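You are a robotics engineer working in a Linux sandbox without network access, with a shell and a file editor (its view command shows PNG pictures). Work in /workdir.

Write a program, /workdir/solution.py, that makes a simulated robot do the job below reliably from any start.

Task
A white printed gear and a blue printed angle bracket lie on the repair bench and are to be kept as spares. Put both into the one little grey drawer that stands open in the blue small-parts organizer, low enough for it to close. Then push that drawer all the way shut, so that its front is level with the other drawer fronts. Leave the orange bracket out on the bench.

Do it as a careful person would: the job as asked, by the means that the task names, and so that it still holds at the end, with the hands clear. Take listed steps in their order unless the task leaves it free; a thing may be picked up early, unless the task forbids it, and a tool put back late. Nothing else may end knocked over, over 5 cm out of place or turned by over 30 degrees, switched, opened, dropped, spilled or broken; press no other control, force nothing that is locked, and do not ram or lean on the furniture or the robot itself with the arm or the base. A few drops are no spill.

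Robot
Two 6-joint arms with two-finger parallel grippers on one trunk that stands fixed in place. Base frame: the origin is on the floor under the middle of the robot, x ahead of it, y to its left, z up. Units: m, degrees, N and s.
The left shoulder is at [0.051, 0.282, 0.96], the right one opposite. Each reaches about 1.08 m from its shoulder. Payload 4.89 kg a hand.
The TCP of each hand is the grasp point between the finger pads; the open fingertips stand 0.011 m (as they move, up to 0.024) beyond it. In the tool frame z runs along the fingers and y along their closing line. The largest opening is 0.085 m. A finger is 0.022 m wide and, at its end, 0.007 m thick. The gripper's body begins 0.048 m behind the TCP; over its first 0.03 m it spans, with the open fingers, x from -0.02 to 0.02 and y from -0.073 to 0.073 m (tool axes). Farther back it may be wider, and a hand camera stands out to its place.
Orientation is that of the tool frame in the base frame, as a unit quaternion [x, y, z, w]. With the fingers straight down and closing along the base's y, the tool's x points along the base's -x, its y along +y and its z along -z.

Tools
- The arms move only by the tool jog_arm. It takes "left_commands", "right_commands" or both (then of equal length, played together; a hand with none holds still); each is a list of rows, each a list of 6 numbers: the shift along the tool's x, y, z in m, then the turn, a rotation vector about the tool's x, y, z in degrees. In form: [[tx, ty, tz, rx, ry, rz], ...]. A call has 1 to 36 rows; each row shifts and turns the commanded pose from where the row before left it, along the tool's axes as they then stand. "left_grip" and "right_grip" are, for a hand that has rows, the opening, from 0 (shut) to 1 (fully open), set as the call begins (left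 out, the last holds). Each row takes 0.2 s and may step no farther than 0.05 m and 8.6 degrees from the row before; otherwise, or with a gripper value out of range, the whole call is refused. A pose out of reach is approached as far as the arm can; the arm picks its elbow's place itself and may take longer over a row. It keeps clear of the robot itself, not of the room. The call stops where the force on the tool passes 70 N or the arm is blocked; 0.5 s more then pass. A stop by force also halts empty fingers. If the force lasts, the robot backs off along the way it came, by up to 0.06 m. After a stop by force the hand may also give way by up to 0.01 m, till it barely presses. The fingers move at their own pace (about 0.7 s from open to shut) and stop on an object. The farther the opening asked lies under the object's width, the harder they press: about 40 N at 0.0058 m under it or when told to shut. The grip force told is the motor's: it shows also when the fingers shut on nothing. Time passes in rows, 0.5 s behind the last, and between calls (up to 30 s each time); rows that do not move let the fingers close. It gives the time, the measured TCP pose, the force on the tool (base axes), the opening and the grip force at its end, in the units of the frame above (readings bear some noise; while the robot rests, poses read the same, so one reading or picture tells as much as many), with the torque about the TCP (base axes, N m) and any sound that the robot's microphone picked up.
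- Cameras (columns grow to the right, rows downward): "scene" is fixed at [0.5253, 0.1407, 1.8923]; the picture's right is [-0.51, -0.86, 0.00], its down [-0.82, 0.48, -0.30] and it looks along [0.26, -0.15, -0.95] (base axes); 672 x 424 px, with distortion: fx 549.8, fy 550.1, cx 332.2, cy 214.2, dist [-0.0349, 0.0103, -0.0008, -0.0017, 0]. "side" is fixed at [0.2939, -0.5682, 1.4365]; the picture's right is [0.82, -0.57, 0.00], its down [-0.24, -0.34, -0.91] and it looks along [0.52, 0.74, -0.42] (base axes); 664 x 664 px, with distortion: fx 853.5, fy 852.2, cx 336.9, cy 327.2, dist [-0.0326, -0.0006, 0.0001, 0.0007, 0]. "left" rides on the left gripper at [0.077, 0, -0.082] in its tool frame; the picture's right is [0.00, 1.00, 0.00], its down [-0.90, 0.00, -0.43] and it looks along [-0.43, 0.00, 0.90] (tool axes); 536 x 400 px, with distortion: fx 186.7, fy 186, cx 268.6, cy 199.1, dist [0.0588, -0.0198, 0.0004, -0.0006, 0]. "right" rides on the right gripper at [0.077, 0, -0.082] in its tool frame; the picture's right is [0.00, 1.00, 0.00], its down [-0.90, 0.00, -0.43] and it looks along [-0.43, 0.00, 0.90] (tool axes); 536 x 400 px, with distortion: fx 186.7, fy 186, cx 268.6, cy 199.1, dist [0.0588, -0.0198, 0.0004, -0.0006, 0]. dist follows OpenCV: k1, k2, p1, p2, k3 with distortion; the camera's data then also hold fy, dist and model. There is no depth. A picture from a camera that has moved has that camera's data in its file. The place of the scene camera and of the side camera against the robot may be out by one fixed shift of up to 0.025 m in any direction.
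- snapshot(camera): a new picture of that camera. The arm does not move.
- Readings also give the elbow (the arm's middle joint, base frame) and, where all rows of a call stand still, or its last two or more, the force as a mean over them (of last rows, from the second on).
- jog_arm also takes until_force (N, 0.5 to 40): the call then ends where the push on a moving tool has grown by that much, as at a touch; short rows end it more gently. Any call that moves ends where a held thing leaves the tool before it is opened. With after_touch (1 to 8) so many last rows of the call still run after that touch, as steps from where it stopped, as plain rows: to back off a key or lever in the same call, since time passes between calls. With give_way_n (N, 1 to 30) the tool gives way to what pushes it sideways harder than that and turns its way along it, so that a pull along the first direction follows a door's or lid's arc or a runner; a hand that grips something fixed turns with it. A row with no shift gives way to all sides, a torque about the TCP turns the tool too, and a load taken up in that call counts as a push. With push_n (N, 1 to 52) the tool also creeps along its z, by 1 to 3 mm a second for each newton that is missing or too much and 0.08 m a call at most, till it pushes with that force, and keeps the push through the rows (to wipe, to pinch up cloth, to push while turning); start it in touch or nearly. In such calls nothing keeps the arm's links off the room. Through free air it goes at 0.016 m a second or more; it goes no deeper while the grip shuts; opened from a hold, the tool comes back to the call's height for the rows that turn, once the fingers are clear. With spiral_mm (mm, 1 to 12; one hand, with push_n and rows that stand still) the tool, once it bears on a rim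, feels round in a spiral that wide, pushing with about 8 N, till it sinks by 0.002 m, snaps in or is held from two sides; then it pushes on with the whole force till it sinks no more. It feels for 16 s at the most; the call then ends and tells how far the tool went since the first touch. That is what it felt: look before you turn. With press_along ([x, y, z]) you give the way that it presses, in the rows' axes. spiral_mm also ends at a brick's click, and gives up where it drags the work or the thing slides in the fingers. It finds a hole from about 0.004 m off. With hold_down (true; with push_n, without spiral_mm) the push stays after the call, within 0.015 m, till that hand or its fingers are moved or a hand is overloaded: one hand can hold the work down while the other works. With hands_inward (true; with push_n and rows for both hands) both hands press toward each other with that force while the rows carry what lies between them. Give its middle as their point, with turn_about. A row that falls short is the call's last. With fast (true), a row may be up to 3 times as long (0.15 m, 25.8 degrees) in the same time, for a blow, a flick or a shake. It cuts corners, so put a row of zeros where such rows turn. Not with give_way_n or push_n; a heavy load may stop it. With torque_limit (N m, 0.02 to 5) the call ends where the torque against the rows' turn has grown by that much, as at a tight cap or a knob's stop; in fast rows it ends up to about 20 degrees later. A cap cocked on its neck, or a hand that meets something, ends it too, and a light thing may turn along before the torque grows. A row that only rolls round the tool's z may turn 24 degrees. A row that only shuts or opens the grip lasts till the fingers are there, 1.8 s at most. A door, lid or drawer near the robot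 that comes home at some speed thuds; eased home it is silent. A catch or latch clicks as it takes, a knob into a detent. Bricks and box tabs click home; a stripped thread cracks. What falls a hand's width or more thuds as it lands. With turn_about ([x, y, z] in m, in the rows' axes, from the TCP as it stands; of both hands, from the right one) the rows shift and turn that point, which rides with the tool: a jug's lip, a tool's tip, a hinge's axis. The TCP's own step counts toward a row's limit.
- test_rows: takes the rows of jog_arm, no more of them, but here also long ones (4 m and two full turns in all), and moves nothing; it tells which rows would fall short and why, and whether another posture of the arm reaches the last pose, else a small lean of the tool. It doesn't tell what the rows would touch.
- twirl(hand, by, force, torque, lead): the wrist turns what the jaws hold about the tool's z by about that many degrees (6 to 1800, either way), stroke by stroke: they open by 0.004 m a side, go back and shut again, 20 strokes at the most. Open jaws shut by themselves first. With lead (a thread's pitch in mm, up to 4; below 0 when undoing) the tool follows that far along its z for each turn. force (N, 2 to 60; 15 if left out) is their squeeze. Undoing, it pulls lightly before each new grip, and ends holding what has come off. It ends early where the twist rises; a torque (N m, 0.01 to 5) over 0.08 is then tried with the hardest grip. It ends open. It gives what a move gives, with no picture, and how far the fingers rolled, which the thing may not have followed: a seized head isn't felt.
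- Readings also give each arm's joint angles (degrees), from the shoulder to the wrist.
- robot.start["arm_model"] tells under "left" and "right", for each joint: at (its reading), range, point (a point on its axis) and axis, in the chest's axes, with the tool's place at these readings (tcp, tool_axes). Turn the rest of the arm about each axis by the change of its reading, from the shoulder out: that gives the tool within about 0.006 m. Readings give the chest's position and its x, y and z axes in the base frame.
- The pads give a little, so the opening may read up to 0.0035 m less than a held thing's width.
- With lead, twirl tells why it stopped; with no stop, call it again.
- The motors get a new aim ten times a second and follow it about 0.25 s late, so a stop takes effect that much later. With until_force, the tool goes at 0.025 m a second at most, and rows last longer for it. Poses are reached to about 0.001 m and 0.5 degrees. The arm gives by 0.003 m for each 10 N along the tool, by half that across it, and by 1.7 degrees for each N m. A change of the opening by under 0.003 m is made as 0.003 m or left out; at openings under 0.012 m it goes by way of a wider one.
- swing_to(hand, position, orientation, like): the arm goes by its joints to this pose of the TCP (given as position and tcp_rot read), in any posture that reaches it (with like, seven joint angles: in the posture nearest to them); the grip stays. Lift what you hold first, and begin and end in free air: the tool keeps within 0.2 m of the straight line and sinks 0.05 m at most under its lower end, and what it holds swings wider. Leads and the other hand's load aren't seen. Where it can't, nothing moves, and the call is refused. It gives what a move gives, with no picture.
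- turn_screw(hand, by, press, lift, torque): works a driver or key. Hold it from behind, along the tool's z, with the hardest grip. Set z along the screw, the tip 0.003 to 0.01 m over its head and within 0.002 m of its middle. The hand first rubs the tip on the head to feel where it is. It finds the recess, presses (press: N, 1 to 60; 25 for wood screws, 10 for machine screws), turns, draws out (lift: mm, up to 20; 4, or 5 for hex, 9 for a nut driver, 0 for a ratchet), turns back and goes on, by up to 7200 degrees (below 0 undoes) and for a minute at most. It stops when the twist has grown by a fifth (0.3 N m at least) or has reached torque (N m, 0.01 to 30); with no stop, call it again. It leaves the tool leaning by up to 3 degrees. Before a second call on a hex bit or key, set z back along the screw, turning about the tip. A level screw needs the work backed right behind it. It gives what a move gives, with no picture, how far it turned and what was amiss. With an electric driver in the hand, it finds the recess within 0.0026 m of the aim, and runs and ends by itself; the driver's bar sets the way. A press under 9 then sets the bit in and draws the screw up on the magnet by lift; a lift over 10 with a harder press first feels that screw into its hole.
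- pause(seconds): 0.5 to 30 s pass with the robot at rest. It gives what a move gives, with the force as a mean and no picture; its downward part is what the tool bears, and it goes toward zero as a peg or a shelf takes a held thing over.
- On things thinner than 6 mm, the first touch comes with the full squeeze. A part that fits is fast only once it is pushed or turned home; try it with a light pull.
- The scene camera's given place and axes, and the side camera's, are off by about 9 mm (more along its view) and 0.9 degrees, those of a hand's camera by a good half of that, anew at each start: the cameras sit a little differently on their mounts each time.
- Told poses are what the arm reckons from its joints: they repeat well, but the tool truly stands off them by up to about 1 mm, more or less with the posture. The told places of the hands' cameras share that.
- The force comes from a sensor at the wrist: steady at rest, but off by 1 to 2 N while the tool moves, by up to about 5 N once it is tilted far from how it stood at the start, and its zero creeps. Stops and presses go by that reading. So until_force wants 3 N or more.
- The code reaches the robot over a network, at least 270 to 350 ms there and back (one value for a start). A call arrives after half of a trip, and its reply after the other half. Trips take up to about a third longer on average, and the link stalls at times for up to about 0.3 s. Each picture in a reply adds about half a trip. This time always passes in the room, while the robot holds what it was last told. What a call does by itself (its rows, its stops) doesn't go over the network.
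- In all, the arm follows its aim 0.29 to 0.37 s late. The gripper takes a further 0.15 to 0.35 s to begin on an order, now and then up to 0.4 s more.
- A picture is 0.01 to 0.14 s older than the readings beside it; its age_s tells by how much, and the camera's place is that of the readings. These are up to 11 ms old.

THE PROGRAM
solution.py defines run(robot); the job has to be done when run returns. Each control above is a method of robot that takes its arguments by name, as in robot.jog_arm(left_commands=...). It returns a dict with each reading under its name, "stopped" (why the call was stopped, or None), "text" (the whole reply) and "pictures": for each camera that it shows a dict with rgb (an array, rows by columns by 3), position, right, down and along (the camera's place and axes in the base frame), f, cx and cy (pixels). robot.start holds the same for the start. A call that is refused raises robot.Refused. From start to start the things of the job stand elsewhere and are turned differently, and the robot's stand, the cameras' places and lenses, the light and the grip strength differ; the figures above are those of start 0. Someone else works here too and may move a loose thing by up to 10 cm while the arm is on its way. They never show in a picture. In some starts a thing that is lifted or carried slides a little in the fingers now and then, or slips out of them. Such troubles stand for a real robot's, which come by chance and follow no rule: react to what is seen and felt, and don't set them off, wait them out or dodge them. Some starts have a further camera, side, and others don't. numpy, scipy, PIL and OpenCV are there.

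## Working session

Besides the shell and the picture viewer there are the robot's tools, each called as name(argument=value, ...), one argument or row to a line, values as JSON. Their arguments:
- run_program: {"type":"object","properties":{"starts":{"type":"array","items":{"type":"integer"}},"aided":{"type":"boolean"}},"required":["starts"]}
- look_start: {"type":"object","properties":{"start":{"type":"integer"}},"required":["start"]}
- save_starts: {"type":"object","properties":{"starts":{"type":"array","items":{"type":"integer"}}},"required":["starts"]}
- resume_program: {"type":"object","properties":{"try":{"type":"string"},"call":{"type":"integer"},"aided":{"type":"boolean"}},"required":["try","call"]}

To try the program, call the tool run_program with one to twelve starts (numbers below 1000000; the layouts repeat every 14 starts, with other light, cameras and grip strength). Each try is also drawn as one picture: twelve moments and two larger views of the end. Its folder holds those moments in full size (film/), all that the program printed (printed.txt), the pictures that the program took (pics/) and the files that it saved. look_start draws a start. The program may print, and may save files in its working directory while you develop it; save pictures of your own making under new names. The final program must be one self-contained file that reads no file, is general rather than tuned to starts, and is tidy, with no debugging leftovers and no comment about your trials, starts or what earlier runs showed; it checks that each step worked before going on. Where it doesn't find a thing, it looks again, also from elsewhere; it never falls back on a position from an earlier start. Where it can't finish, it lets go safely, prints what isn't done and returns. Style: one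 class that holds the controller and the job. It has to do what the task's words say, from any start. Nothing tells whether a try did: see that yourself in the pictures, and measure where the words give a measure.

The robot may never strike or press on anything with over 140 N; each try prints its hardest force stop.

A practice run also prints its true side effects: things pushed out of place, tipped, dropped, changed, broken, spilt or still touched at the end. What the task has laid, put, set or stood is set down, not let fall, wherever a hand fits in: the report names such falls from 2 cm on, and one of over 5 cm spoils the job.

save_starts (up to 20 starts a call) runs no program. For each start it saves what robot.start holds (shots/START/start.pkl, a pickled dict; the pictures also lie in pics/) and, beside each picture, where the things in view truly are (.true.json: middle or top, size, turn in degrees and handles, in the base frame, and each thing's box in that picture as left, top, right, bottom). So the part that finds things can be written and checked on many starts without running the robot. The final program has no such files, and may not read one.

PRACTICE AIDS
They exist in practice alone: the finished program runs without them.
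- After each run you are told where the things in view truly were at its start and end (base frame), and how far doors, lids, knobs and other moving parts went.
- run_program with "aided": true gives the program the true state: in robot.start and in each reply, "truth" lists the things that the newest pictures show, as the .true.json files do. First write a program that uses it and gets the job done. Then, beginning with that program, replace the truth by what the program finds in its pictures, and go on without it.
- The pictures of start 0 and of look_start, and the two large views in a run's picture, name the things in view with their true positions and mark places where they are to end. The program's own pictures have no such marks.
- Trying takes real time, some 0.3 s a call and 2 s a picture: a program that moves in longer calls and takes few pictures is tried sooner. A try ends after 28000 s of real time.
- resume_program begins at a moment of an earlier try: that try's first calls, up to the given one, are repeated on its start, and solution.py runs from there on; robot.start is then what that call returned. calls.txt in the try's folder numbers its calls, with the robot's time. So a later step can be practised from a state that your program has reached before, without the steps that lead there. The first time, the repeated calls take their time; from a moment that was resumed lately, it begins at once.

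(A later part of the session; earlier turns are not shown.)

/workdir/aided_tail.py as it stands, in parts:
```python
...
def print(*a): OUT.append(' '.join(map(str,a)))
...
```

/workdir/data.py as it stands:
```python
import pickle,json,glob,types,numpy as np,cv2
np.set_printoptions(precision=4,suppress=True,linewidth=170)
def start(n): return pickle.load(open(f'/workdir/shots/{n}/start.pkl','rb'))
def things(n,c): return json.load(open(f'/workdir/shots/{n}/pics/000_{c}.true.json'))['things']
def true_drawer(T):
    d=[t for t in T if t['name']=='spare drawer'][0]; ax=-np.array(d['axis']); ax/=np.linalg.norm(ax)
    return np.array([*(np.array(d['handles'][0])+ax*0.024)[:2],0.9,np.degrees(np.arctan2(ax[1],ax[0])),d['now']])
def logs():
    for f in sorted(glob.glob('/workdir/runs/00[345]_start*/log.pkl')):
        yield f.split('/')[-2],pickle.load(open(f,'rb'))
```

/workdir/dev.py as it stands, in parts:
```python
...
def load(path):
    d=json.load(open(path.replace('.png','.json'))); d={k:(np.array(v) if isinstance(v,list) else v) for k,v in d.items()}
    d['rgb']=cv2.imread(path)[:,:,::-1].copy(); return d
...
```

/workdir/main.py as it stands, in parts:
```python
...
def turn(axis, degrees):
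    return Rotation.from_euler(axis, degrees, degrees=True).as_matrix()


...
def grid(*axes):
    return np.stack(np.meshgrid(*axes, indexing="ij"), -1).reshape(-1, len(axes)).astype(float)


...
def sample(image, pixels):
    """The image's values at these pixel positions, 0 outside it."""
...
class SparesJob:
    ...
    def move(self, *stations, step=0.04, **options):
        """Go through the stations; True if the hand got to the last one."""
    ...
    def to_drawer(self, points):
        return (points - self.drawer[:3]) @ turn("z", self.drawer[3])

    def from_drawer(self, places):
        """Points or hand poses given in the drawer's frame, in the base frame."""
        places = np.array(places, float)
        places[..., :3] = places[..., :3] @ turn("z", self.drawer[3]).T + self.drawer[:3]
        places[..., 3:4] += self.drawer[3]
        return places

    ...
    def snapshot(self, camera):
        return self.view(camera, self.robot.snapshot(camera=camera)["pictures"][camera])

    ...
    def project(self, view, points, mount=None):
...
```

```bash
cd /workdir && grep -n -B6 -A6 "blocked" runs/020_start239/out.txt | head -24 | cut -c1-230; grep -l "blocked" runs/*/out.txt; grep -n -i "block" runs/020_start239/calls.txt | head; sed -n 14,22p runs/020_start239/calls.txt | cut -c1-250; python - <<'E'
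import pickle,numpy as np
L=pickle.load(open('/workdir/runs/020_start239/log.pkl','rb'))
for k in (4,5,6,7):
    s=L[k]['state']; print(k,s['left_position'],s['left_joint angles'],s['left_elbow'],s['stopped'])
print(L[6]['state']['text'][:900])
import data; print(data.start(239)['arm_model']['left']['range'])
E
```

```text
22-   pic 4 left ['find', 'look_over', 'look']
23-blobs gear left [[-0.012, 0.667], [0.132, 0.582]]
24-   view off [-0.  0.  0.] 0.1s
25-   [27] l inspect_bench/look/travel/move 13  [  -0.0203    0.6801    1.0291 -142.1674    9.8717] w 0.0851 F [0.6, 0.0, -0.6]  
26-   pic 5 left ['find', 'inspect_bench', 'look']
27-   view off [ 0.018 -0.017  0.   ] 0.1s
28:   [29] l inspect_bench/look/travel/move 4  [  -0.0593    0.652     1.0178 -130.6656   -4.9231] w 0.0851 F [0.1, -0.1, 0.5] STOP stopped in row 5 (left hand): the arm was blocked; the commanded pose is now the measured  
29-   pic 6 left ['find', 'inspect_bench', 'look']
30-   view off [-0.  0.  0.] 0.1s
31-   [36] l inspect_bench/look/travel/move 23  [-0.0263  0.6741  1.0282 57.6959  9.7477] w 0.0851 F [-0.5, 0.2, 0.0]  
32-   pic 7 left ['find', 'inspect_bench', 'look']
33-FIT gear (0, array([-0.0141,  0.6697,  0.9001]), 0, 'D', array([-0.2301,  0.0196,  0.    ])) true [([-0.014, 0.67, 0.909], 66.0, 0)] 0.7s
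34-PLAN ('left', array([ -0.012,   0.671,   0.935, 210.   ,  10.   ]), 0.018, np.float64(1.05), '->', array([0.083, 0.   , 0.047]), 0, np.float64(25.0), np.float64(1.29)) 4.3s
--
45-   pic 10 left ['find', 'look_over', 'look']
46-blobs gear left [[-0.011, 0.668], [-0.133, 0.764], [0.088, 0.587]]
47-   view off [-0.  0.  0.] 0.1s
48-   [66] l inspect_bench/look/travel/move 9  [  -0.0198    0.6813    1.0288 -142.2843    9.9764] w 0.0848 F [0.3, 0.2, -0.5]  
49-   pic 11 left ['find', 'inspect_bench', 'look']
50-   view off [ 0.018 -0.017  0.   ] 0.1s
51:   [68] l inspect_bench/look/travel/move 4  [  -0.0587    0.6525    1.0185 -130.9175   -4.7145] w 0.0848 F [0.0, -0.2, 0.2] STOP stopped in row 5 (left hand): the arm was blocked; the commanded pose is now the measured  
52-   pic 12 left ['find', 'inspect_bench', 'look']
53-   view off [-0.  0.  0.] 0.0s
54-   [74] l inspect_bench/look/travel/move 23  [-0.0255  0.6746  1.029  57.6083  9.9625] w 0.0848 F [-0.4, -0.5, 0.0]  
runs/007_start1/out.txt
runs/009_start1/out.txt
runs/012_start1/out.txt
runs/019_start253/out.txt
runs/020_start239/out.txt
14 29.1 s jog_arm
15 29.4 s snapshot
16 35.5 s jog_arm
17 35.9 s snapshot
18 46.5 s jog_arm
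19 50.7 s jog_arm
20 53.6 s jog_arm
21 54.0 s snapshot
22 56.1 s jog_arm
4 [0.0361, 0.6492, 1.0959] [-131.2, -44.1, 0.0, 123.4, 79.0, 90.3, -9.3] [0.26, 0.202, 1.265] None
5 [-0.0203, 0.6801, 1.0291] [-127.0, -33.3, 0.0, 130.3, 97.1, 99.9, 90.9] [0.206, 0.238, 1.3152] None
6 [-0.0593, 0.652, 1.0178] [-153.2, -40.2, 0.0, 133.7, 92.3, 85.3, 76.1] [0.3078, 0.3021, 1.285] stopped in row 5 (left hand): the arm was blocked; the commanded pose is now the measured one
7 [-0.0263, 0.6741, 1.0282] [-149.6, -42.5, 0.0, 133.4, 90.5, 80.2, -92.0] [0.311, 0.281, 1.273] None
time_s: 29.1
left_position: [-0.0593, 0.652, 1.0178]
left_tcp_rot: [0.908, 0.417, 0.039, -0.018]
left_wrist_force: [0.1, -0.1, 0.5]
left_ft_torque: [0.02, 0.01, 0.0]
left_width: 0.0851
left_grasp_force: 0.0
left_joint angles: [-153.2, -40.2, 0.0, 133.7, 92.3, 85.3, 76.1]
left_elbow: [0.3078, 0.3021, 1.285]
right_position: [0.461, -0.4207, 1.2299]
right_tcp_rot: [0.0, 1.0, 0.001, 0.0]
right_wrist_force: [-0.6, 0.2, 0.1]
right_ft_torque: [-0.01, -0.09, -0.01]
right_width: 0.0851
right_grasp_force: 0.1
right_joint angles: [-19.5, -13.8, 0.0, 89.1, 75.2, 90.0, -19.5]
right_elbow: [-0.0331, -0.3801, 1.373]
left joints allow a turn about the tool's z of: [250.0, -100.0]
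the left upper arm leant on something, up to 68 N
chest position: [0.0004, -0.0005, 0.96]
chest axes: [[1.0, 0.0001, -0.0002], [-0.0001, 1.0, 0.0007], [0.0002, -0.0007, 1.0]]
stops so far: 1
stopped in row 5 (left hand): the ar
[[-170.0, 170.0], [-95.0, 112.0], [0.0, 0.0], [2.0, 164.0], [-66.0, 273.0], [-170.0, 170.0], [-175.0, 175.0]]
```

View /workdir/runs/020_start239/film.png

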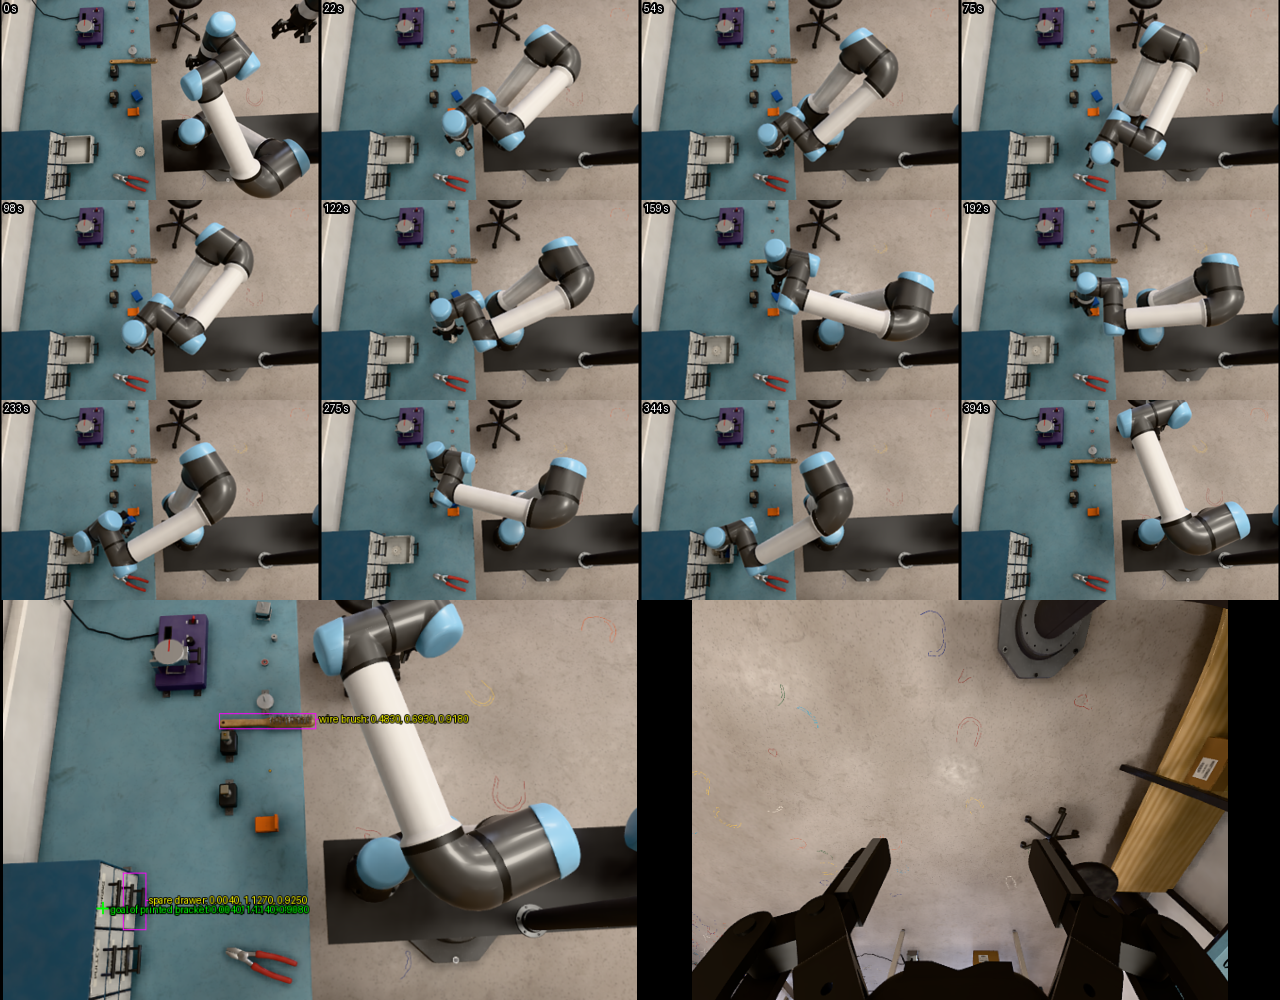

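```bash
cd /workdir; python - <<'E'
import pickle,numpy as np,glob,re,collections
kinds=collections.Counter(); pans=collections.defaultdict(list)
for f in sorted(glob.glob('runs/0*/log.pkl')):
    if f[5:8]<'006': continue
    n=int(f.split('start')[1].split('/')[0])
    for e in pickle.load(open(f,'rb')):
        if 'state' not in e: continue
        s=e['state']
        for l in s['text'].split('\n'):
            kinds[re.sub(r'[-\d.]+','#',l)[:70]]+=1
            if 'leant' in l: print(f[5:18],l,s['left_joint angles'],s['left_position'])
        if 'leant' not in s['text']: pans[n%14].append((s['left_joint angles'][0],s['left_joint angles'][1],s['right_joint angles'][0],s['right_joint angles'][1]))
for k,v in kinds.items():
    if not re.match(r'(left|right)_|time_s|chest',k): print(v,k)
for k,v in sorted(pans.items()): v=np.array(v); print(k,'min',v.min(0),'max',v.max(0))
v=np.array(pans[1]); print(v[np.argsort(v[:,0])[:12],:2])
import data; m=data.start(239)['arm_model']['left']
for k in('at','point','axis'): print(k,np.array(m[k]))
print(data.start(239)['arm_model']['right']['point'],data.start(239)['arm_model']['right']['at'])
E
```

```text
007_start1/lo the left upper arm leant on something, up to 87 N [-152.7, -40.5, 0.0, 134.5, 93.1, 85.6, 76.4] [-0.0578, 0.6522, 1.0136]
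007_start1/lo the left upper arm leant on something, up to 16 N [-148.9, -42.3, 0.0, 133.9, 91.4, 79.9, -91.2] [-0.0242, 0.6767, 1.0243]
009_start1/lo the left upper arm leant on something, up to 77 N [-152.9, -40.7, 0.0, 134.7, 93.3, 85.6, 76.1] [-0.0576, 0.6516, 1.0126]
009_start1/lo the left upper arm leant on something, up to 30 N [-148.7, -42.1, 0.0, 133.8, 91.6, 80.1, -91.2] [-0.0247, 0.6772, 1.0245]
012_start1/lo the left upper arm leant on something, up to 59 N [-152.9, -40.4, 0.0, 134.5, 93.2, 85.5, 76.2] [-0.0583, 0.6521, 1.0129]
012_start1/lo the left upper arm leant on something, up to 25 N [-149.3, -42.1, 0.0, 133.8, 91.3, 79.7, -91.7] [-0.0257, 0.6769, 1.0247]
012_start1/lo the left upper arm leant on something, up to 52 N [-152.9, -40.5, 0.0, 134.6, 93.1, 85.5, 76.0] [-0.0584, 0.6517, 1.0129]
012_start1/lo the left upper arm leant on something, up to 30 N [-152.2, -39.9, 0.0, 134.3, 93.1, 85.9, 72.4] [-0.0579, 0.6529, 1.0126]
019_start253/ the left upper arm leant on something, up to 78 N [-152.9, -40.0, 0.0, 134.4, 93.3, 85.7, 75.9] [-0.0602, 0.652, 1.0128]
019_start253/ the left upper arm leant on something, up to 25 N [-148.8, -41.5, 0.0, 133.6, 91.9, 79.9, -91.2] [-0.0272, 0.6795, 1.0253]
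020_start239/ the left upper arm leant on something, up to 68 N [-153.2, -40.2, 0.0, 133.7, 92.3, 85.3, 76.1] [-0.0593, 0.652, 1.0178]
020_start239/ the left upper arm leant on something, up to 31 N [-149.6, -42.5, 0.0, 133.4, 90.5, 80.2, -92.0] [-0.0263, 0.6741, 1.0282]
020_start239/ the left upper arm leant on something, up to 74 N [-152.8, -40.3, 0.0, 133.7, 92.3, 85.4, 76.3] [-0.0587, 0.6525, 1.0185]
020_start239/ the left upper arm leant on something, up to 29 N [-149.4, -42.6, 0.0, 133.3, 90.5, 80.1, -91.8] [-0.0255, 0.6746, 1.029]
941 left joints allow a turn about the tool's z of: [#, #]
1039 right joints allow a turn about the tool's z of: [#, #]
14 the left upper arm leant on something, up to # N
133 stops so far: #
8 stopped in row # (left hand): the arm was blocked; the commanded pose 
4 right hand out of reach, approached as far as the arm can: row # (row 
0 min [ -7.9  32.3 -19.6 -13.9] max [ 30.7  58.5 -19.5 -13.8]
1 min [-143.7  -45.4  -19.7  -14. ] max [-63.3   6.6 -19.4 -13.8]
2 min [-19.7 -14.   -8.4   2.7] max [-19.6 -13.9  27.3  62.4]
3 min [-19.6 -14.   -6.4  16.8] max [-19.5 -13.9  39.4  63.5]
4 min [-19.6 -14.2 -19.7 -13.9] max [27.5 53.4 37.7 66.3]
5 min [-19.7 -14.  -33.6 -14.1] max [35.8 58.3 34.9 62.2]
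6 min [-15.1  35.9 -19.6 -14. ] max [ 39.2  73.9 -19.4 -13.8]
7 min [-19.7 -14.  -13.2   5.9] max [-19.5 -13.9  31.5  72.8]
8 min [-19.9 -14.  -19.7 -14.1] max [34.1 56.6 31.  59.8]
9 min [-19.7 -14.    1.6  17.5] max [-19.5 -13.9  28.   60.2]
10 min [-37.5 -14.1 -19.6 -14.2] max [31.8 63.1 31.5 62.8]
11 min [-19.8 -14.1 -19.5 -14. ] max [31.9 60.1 31.7 62.2]
12 min [-19.7 -14.    5.5   9.9] max [-19.6 -14.   31.4  61.7]
13 min [-91.  -17.6 -19.8 -14.1] max [13.5 55.  49.5 59. ]
[[-143.7  -45.4]
 [-142.5  -36.1]
 [-141.9  -42.9]
 [-137.8  -35.8]
 [-137.5  -43. ]
 [-137.3  -35.4]
 [-136.9  -11.4]
 [-136.9  -10.9]
 [-136.7  -10.9]
 [-136.2  -11. ]
 [-136.1  -10.3]
 [-135.     3.2]]
at [-29.53 -39.97   0.   100.76  60.86  90.05 -29.51]
point [[ 0.06    0.42    0.    ]
 [ 0.128   0.2999  0.    ]
 [ 0.128   0.2999  0.    ]
 [-0.1741  0.2793  0.3257]
 [ 0.1236  0.448   0.517 ]
 [ 0.1862  0.3375  0.517 ]
 [ 0.2733  0.3869  0.4171]]
axis [[ 0.      0.     -1.    ]
 [-0.4929  0.8701  0.    ]
 [ 0.      0.      0.    ]
 [-0.4929  0.8701  0.    ]
 [ 0.4929 -0.8701  0.    ]
 [ 0.8701  0.4929  0.0013]
 [-0.0007 -0.0013  1.    ]]
[[0.06, -0.42, 0.0], [-0.0314, -0.3166, 0.0], [-0.0314, -0.3166, 0.0], [0.1185, -0.3589, 0.4166], [0.3941, -0.1151, 0.5516], [0.31, -0.02, 0.5516], [0.3849, 0.0462, 0.4516]] [41.49, 11.44, 0.0, 58.41, 69.82, 90.01, 41.46]
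```

```bash
cd /workdir && cp solution.py /tmp/sol_dev.py && cat main.py > solution.py && cat >> solution.py <<'E'


def run(robot):
    job = SparesJob(robot)
    job.hand = "left"
    base = job.arms["left"].base
    def pose(az, out, z):
        p = base[:2] + turn("z", az)[:2, :2] @ (out, job.arms["left"].offset)
        return np.array([*p, z, az, 0])
    for out, z in ((0.45, 1.28), (0.28, 1.12)):
        for az in (60, 100, 135):
            job.move(pose(az, out, z))
        for az in np.arange(141, 160, 1.5):
            job.move(pose(az, out, z), step=0.004)
            s = job.state
            lean = [l for l in s["text"].split("\n") if "leant" in l]
            if lean or az % 6 == 3:
                print(out, az, s["left_joint angles"][:4], lean, s["stopped"] and s["stopped"][:50])
            if lean:
                robot.snapshot(camera="side"); robot.snapshot(camera="scene")
                break
        job.move(pose(135, out, z))
E
python - <<'E'
# bench edge in the drawer frame, from the start pictures of all layouts
import types,numpy as np,data
from main import *
for n in range(14):
    s=data.start(n); job=SparesJob(types.SimpleNamespace(start=s)); job.drawer=data.true_drawer(sum((data.things(n,c) for c in s['pictures']),[]))
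    xs=np.arange(-0.45,-0.15,0.004); out=[]
    for c in('scene','left','right'):
        v=job.first_views[c]; P=job.from_drawer(grid(xs,np.arange(-0.3,0.3,0.01),(0,)))
        m=sample(v.mat,job.project(v,P)).reshape(len(xs),-1).mean(1)
        out.append(round(xs[np.argmax(m>0.5*m.max())],3) if m.max()>0.3 else None)
    print(n,[float(o) for o in out if o],'bases',[round(float(job.to_drawer(a.base)[0]),3) for a in job.arms.values()],[round(float(a.offset),3) for a in job.arms.values()])
E
```

```text
0 [-0.314, -0.306, -0.322] bases [-0.84, -0.84] [-0.134, 0.134]
1 [-0.318] bases [-0.48, -1.32] [-0.134, 0.134]
2 [-0.282, -0.322, -0.306] bases [-0.84, -0.84] [-0.134, 0.134]
3 [-0.326, -0.326, -0.318] bases [-0.89, -0.89] [-0.134, 0.134]
4 [-0.298, -0.294, -0.31] bases [-0.79, -0.79] [-0.134, 0.134]
5 [-0.274, -0.314, -0.31] bases [-0.79, -0.79] [-0.134, 0.134]
6 [-0.286, -0.33, -0.33] bases [-0.94, -0.94] [-0.134, 0.134]
7 [-0.298, -0.33, -0.314] bases [-0.89, -0.89] [-0.134, 0.134]
8 [-0.294, -0.318, -0.306] bases [-0.79, -0.79] [-0.134, 0.134]
9 [-0.322, -0.322, -0.306] bases [-0.84, -0.84] [-0.134, 0.134]
10 [-0.302, -0.31, -0.322] bases [-0.84, -0.84] [-0.134, 0.134]
11 [-0.258, -0.326, -0.302] bases [-0.84, -0.84] [-0.134, 0.134]
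12 [-0.302, -0.318, -0.31] bases [-0.84, -0.84] [-0.134, 0.134]
13 [-0.298, -0.29, -0.326] bases [-0.561, -1.155] [-0.134, 0.134]
```

run_program(
  starts=[1],
  aided=true,
)

```text
start 1: the program ran to its end; ended at 59 s after 30 calls; force stops 0; side effects: none; picture: runs/021_start1/film.png
truly, at the start (base frame, m): printed gear middle [-0.014, 0.67, 0.909], turned 66.0 degrees; spare compartment top [0.004, 0.984, 0.908], turned 0.0 degrees; printed bracket middle [0.276, 0.68, 0.918], turned -151.0 degrees; spare drawer middle [0.004, 0.997, 0.925], slid to 0.13 (shut 0.0, open 0.16); wire brush middle [0.483, 0.693, 0.918], turned -92.0 degrees; worn brass nozzle middle [0.42, 0.8, 0.974], turned 0.0 degrees; new brass nozzle middle [0.34, 0.69, 0.904], turned -90.0 degrees; ball bearing middle [0.68, 0.7, 0.903], turned -90.0 degrees; belt pulley middle [0.76, 0.67, 0.908], turned -90.0 degrees; printed bracket middle [0.189, 0.7, 0.918], turned -90.0 degrees
truly, at the end (base frame, m): printed gear middle [-0.014, 0.67, 0.909], turned 66.0 degrees; spare compartment top [0.004, 0.984, 0.908], turned 0.0 degrees; printed bracket middle [0.276, 0.68, 0.918], turned -151.0 degrees; spare drawer middle [0.004, 0.997, 0.925], slid to 0.13 (shut 0.0, open 0.16); pliers middle [-0.142, 0.718, 0.908], turned 70.0 degrees; cross screwdriver middle [-0.4, 0.7, 0.915], turned 15.0 degrees; printed bracket middle [0.189, 0.7, 0.918], turned -90.0 degrees; control board middle [-0.132, 1.08, 0.984], turned -3.0 degrees; belt pulley middle [-0.103, 1.11, 1.057], turned 106.0 degrees
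truly, parts that move: spare drawer slides from 0 (shut) to 160 (open) mm: 130 at the start, 130 to 130 on the way, 130 at the end; test rig flywheel turns from 0 (shut) to 360 (open) degrees: 0 at the start, 0 to 0 on the way, 0 at the end; test rig motor clamp turns from 0 (shut) to 110 (open) degrees: -0 at the start, -0 to -0 on the way, -0 at the end; spring drawer slides from 0 (shut) to 160 (open) mm: 0 at the start, 0 to 0 on the way, 0 at the end; desiccant drawer slides from 0 (shut) to 160 (open) mm: 0 at the start, 0 to 0 on the way, 0 at the end; pulley drawer slides from 0 (shut) to 160 (open) mm: 0 at the start, 0 to 0 on the way, 0 at the end; board drawer slides from 0 (shut) to 160 (open) mm: 0 at the start, 0 to 0 on the way, 0 at the end; bearing drawer slides from 0 (shut) to 160 (open) mm: 0 at the start, 0 to 0 on the way, 0 at the end
0.45 141.0 [-141.0, -2.3, 0.0, 71.8] [] None
0.45 147.0 [-146.8, -2.0, 0.0, 71.5] [] None
0.45 153.0 [-152.8, -2.3, 0.0, 71.8] ['the left upper arm leant on something, up to 39 N'] None
0.28 141.0 [-141.0, -29.8, 0.0, 114.9] [] None
0.28 147.0 [-147.2, -29.8, 0.0, 114.9] [] None
0.28 153.0 [-153.0, -29.8, 0.0, 115.0] ['the left upper arm leant on something, up to 36 N'] None
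```

```bash
cd /workdir; ls; cat build.sh; cat key.sh; cat dev_tail.py; wc main.py
```

```text
aided_core.py
aided_tail.py
build.sh
core.py
crop.py
data.py
dev.py
dev_tail.py
key.sh
main.py
main_v1.py
mont.py
old_aided_solution.py
pics
plan_test.py
plan_test2.py
plan_test3.py
runs
see.py
shots
show.sh
solution.py
start0
summ.py
t1.py
t10.py
t11.py
t12.py
t13.py
t14.py
t15.py
t16.py
t17.py
t2.py
t20.pkl
t20.py
t20b.pkl
t21.py
t22.py
t23.py
t24.py
t25.pkl
t25.py
t26.py
t27.py
t3.py
t4.py
t5.py
t6.py
t7.py
t8.py
t9.py
v
cd /workdir; cat main.py dev_tail.py | sed "s/^#SCENARIO/$1/" > solution.py; python -c "import solution"
for d in "$@"; do echo "=== $d"; grep -E "^(fit_drawer|FIT|PLAN|still_there False|NO VIEW|Trace|blobs)|STOP|sound|heard|Error" $d/out.txt | sed -E 's/np.float64//g; s/array//g; s/ +/ /g; s/stopped in row ([0-9]+) \([a-z]+ hand\): /r\1 /; s/the force on the tool changed by as much as was asked.*/FORCE/' | cut -c1-${W:-200}; done


import pickle, sys, time, traceback
OUT, LOG = [], []
SEED, DROPS, DROP_BACK, DROP_LAST, DROP_TILT = 0, {}, (0.04, 0.16), (0.0, 0.06), 25
FORCE, SKIP = None, 0
#SCENARIO
np.set_printoptions(precision=4, suppress=True, linewidth=200)


def note(*a):
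    OUT.append(' '.join(map(str, a)))


class Logged(SparesJob):
    truth = None

    def t(self):
        return f"[{self.state['time_s']:.0f}]"

    def snapshot(self, camera):
        r = self.robot.snapshot(camera=camera)
        self.truth = r.get('truth')
        chain = [f.name for f in traceback.extract_stack()[:-1] if not f.name.startswith('<')][-4:]
        LOG.append(dict(tag='/'.join(chain), cam=camera, pic=r['pictures'][camera], truth=r.get('truth'), drawer=self.drawer,
                        mounts=dict(self.mounts), state={k: v for k, v in self.state.items() if k not in ('pictures', 'truth', 'arm_model')}))
        note('   pic', len(LOG) - 1, camera, chain[-3:])
        return self.view(camera, r['pictures'][camera])

    def jog(self, rows, opening=None, **options):
        super().jog(rows, opening, **options)
        s, h = self.state, self.hand
        heard = [l for l in s['text'].split('\n') if 'sound' in l or 'heard' in l]
        caller = [f.name for f in traceback.extract_stack()[:-1] if not f.name.startswith('<')][-4:]
        note('  ', self.t(), h[0], '/'.join(caller), len(rows), options or '', self.pose().round(4), 'w', s[h + '_width'], 'F', s[h + '_wrist_force'],
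             'STOP ' + s['stopped'][:90] if s['stopped'] else '', heard or '')

    def true_of(self, name):
        return [t for t in self.truth or [] if t['name'] == name]

    def fit_drawer(self, views, case=False, mount=False):
        t0 = time.process_time()
        share = super().fit_drawer(views, case, mount)
        err = ''
        for d in self.true_of('spare drawer'):
            ax = -np.array(d['axis'])
            true = np.array([*(np.array(d['handles'][0]) + ax * 0.024)[:2], 0.9, heading(ax), d['now']])
            err = f'err {self.drawer - true}'
        note('fit_drawer', len(views), case, mount, 'share %.2f' % share, self.drawer, self.mounts[self.hand], err, '%.1fs' % (time.process_time() - t0))
        return share

    def fit(self, model, views, near, half):
        t0 = time.process_time()
        thing = super().fit(model, views, near, half)
        true = [(t['centre'], t['yaw'], t['tilt']) for t in self.true_of('printed ' + model.name)]
        note('FIT', model.name, thing and ([r is thing.rest for r in model.rests].index(True), thing.origin, round(heading(thing.axes[:, 0])), 'D', self.to_drawer(thing.origin)),
             'true', true, '%.1fs' % (time.process_time() - t0))
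        return thing

    def blobs(self, model, view, middle, half):
        found = super().blobs(model, view, middle, half)
        note('blobs', model.name, view.camera, [p[:2].round(3).tolist() for p in found])
        return found

    def plan(self, thing):
        t0 = time.process_time()
        p = super().plan(thing)
        note('PLAN', p and (p.hand, p.grasp.pose.round(3), p.grasp.width, round(p.grasp.cost, 2), '->', self.to_drawer(p.place.pose[:3]).round(3), round(wrap(p.place.pose[3] - self.drawer[3])), p.place.pose[4], round(p.place.cost, 2)),
             '%.1fs' % (time.process_time() - t0))
        if self.clutter:
            LOG.append(dict(tag='clutter', filled=np.packbits(self.clutter.distance < 0), corner=self.clutter.corner, spots=self.clutter.free_spots))
        return p

    def viewpoint(self, target, eye, margin):
        t0 = time.process_time()
        pose = super().viewpoint(target, eye, margin)
        if pose is None:
            note('NO VIEWPOINT', target, eye)
        else:
            note('   view off', (carried(pose, self.arms[self.hand].camera_place[None])[0] - eye).round(3), '%.1fs' % (time.process_time() - t0))
        return pose

    def attempt(self, step, *arguments):
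        def traced(*a):
            try:
                return step(*a)
            except Exception:
                note('Error', traceback.format_exc()[-500:])
                raise
        return super().attempt(step if step == self.let_go else traced, *arguments)

    drops = None
    forced = 0

    def plans(self, hand, thing, choose_place, release_tilts, extra):
        near, far = self.nearest_first(self.drawer)
        if FORCE and thing.model.name not in self.__dict__.setdefault('moved', set()):
            want = dict(far_drawer=(far, self.drawer_place), far_bench=(far, self.bench_place), near_bench=(near, self.bench_place))[FORCE]
            if (hand, choose_place) != want and self.clutter:
                return []
            found = super().plans(hand, thing, choose_place, release_tilts, extra)
            self.moved.add(thing.model.name)
            return found
        return super().plans(hand, thing, choose_place, release_tilts, extra)

    def drawer_guesses(self):
        for k, guess in enumerate(super().drawer_guesses()):
            note('Trace guess', k, guess)
            if k >= SKIP:
                yield guess

    def carry(self, thing, grasp, place):
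        if self.drops is None:
            self.rng = np.random.default_rng(int(self.robot.start['pictures']['scene']['rgb'].sum()) + SEED)
            self.drops = dict(DROPS)
        name = thing.model.name
        if self.drops.get(name, 0) > 0 and not self.in_drawer(grasp.pose[:3]):
            self.drops[name] -= 1
            held = in_hand(thing, self.pose())
            self.move(grasp.above, step=0.015)
            if not self.holding:
                return middle_of(thing)
            a, b = self.unwound(self.hand, grasp.above), self.unwound(self.hand, place.above)
            far = max(apart(a, b), 0.01)
            f = np.clip(1 - self.rng.uniform(*(DROP_BACK if self.drops[name] else DROP_LAST)) / far, 0, 1)
            goal = a + f * (b - a)
            goal[4] += self.rng.uniform(0, DROP_TILT)
            goal[2] += BENCH + 0.09 - carried(goal, placed(held))[:, 2].min()
            self.travel(goal, held)
            spot = carried(self.pose(), middle_of(held)[None])[0]
            self.holding = False
            self.grip(self.width() + 0.02)
            note('Trace DROPPED', name, self.to_drawer(spot), goal[4])
            return spot
        return super().carry(thing, grasp, place)

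    def still_there(self, thing):
        ok = super().still_there(thing)
        note('still_there', ok, [(t['centre']) for t in self.true_of('printed ' + thing.model.name)])
        return ok


def run(robot):
    try:
        Logged(robot).run()
    except Exception:
        note(traceback.format_exc())
        print(traceback.format_exc()[-600:])
    finally:
        open('out.txt', 'w').write('\n'.join(OUT))
        pickle.dump(LOG, open('log.pkl', 'wb'))
 1161  7572 64571 main.py
```

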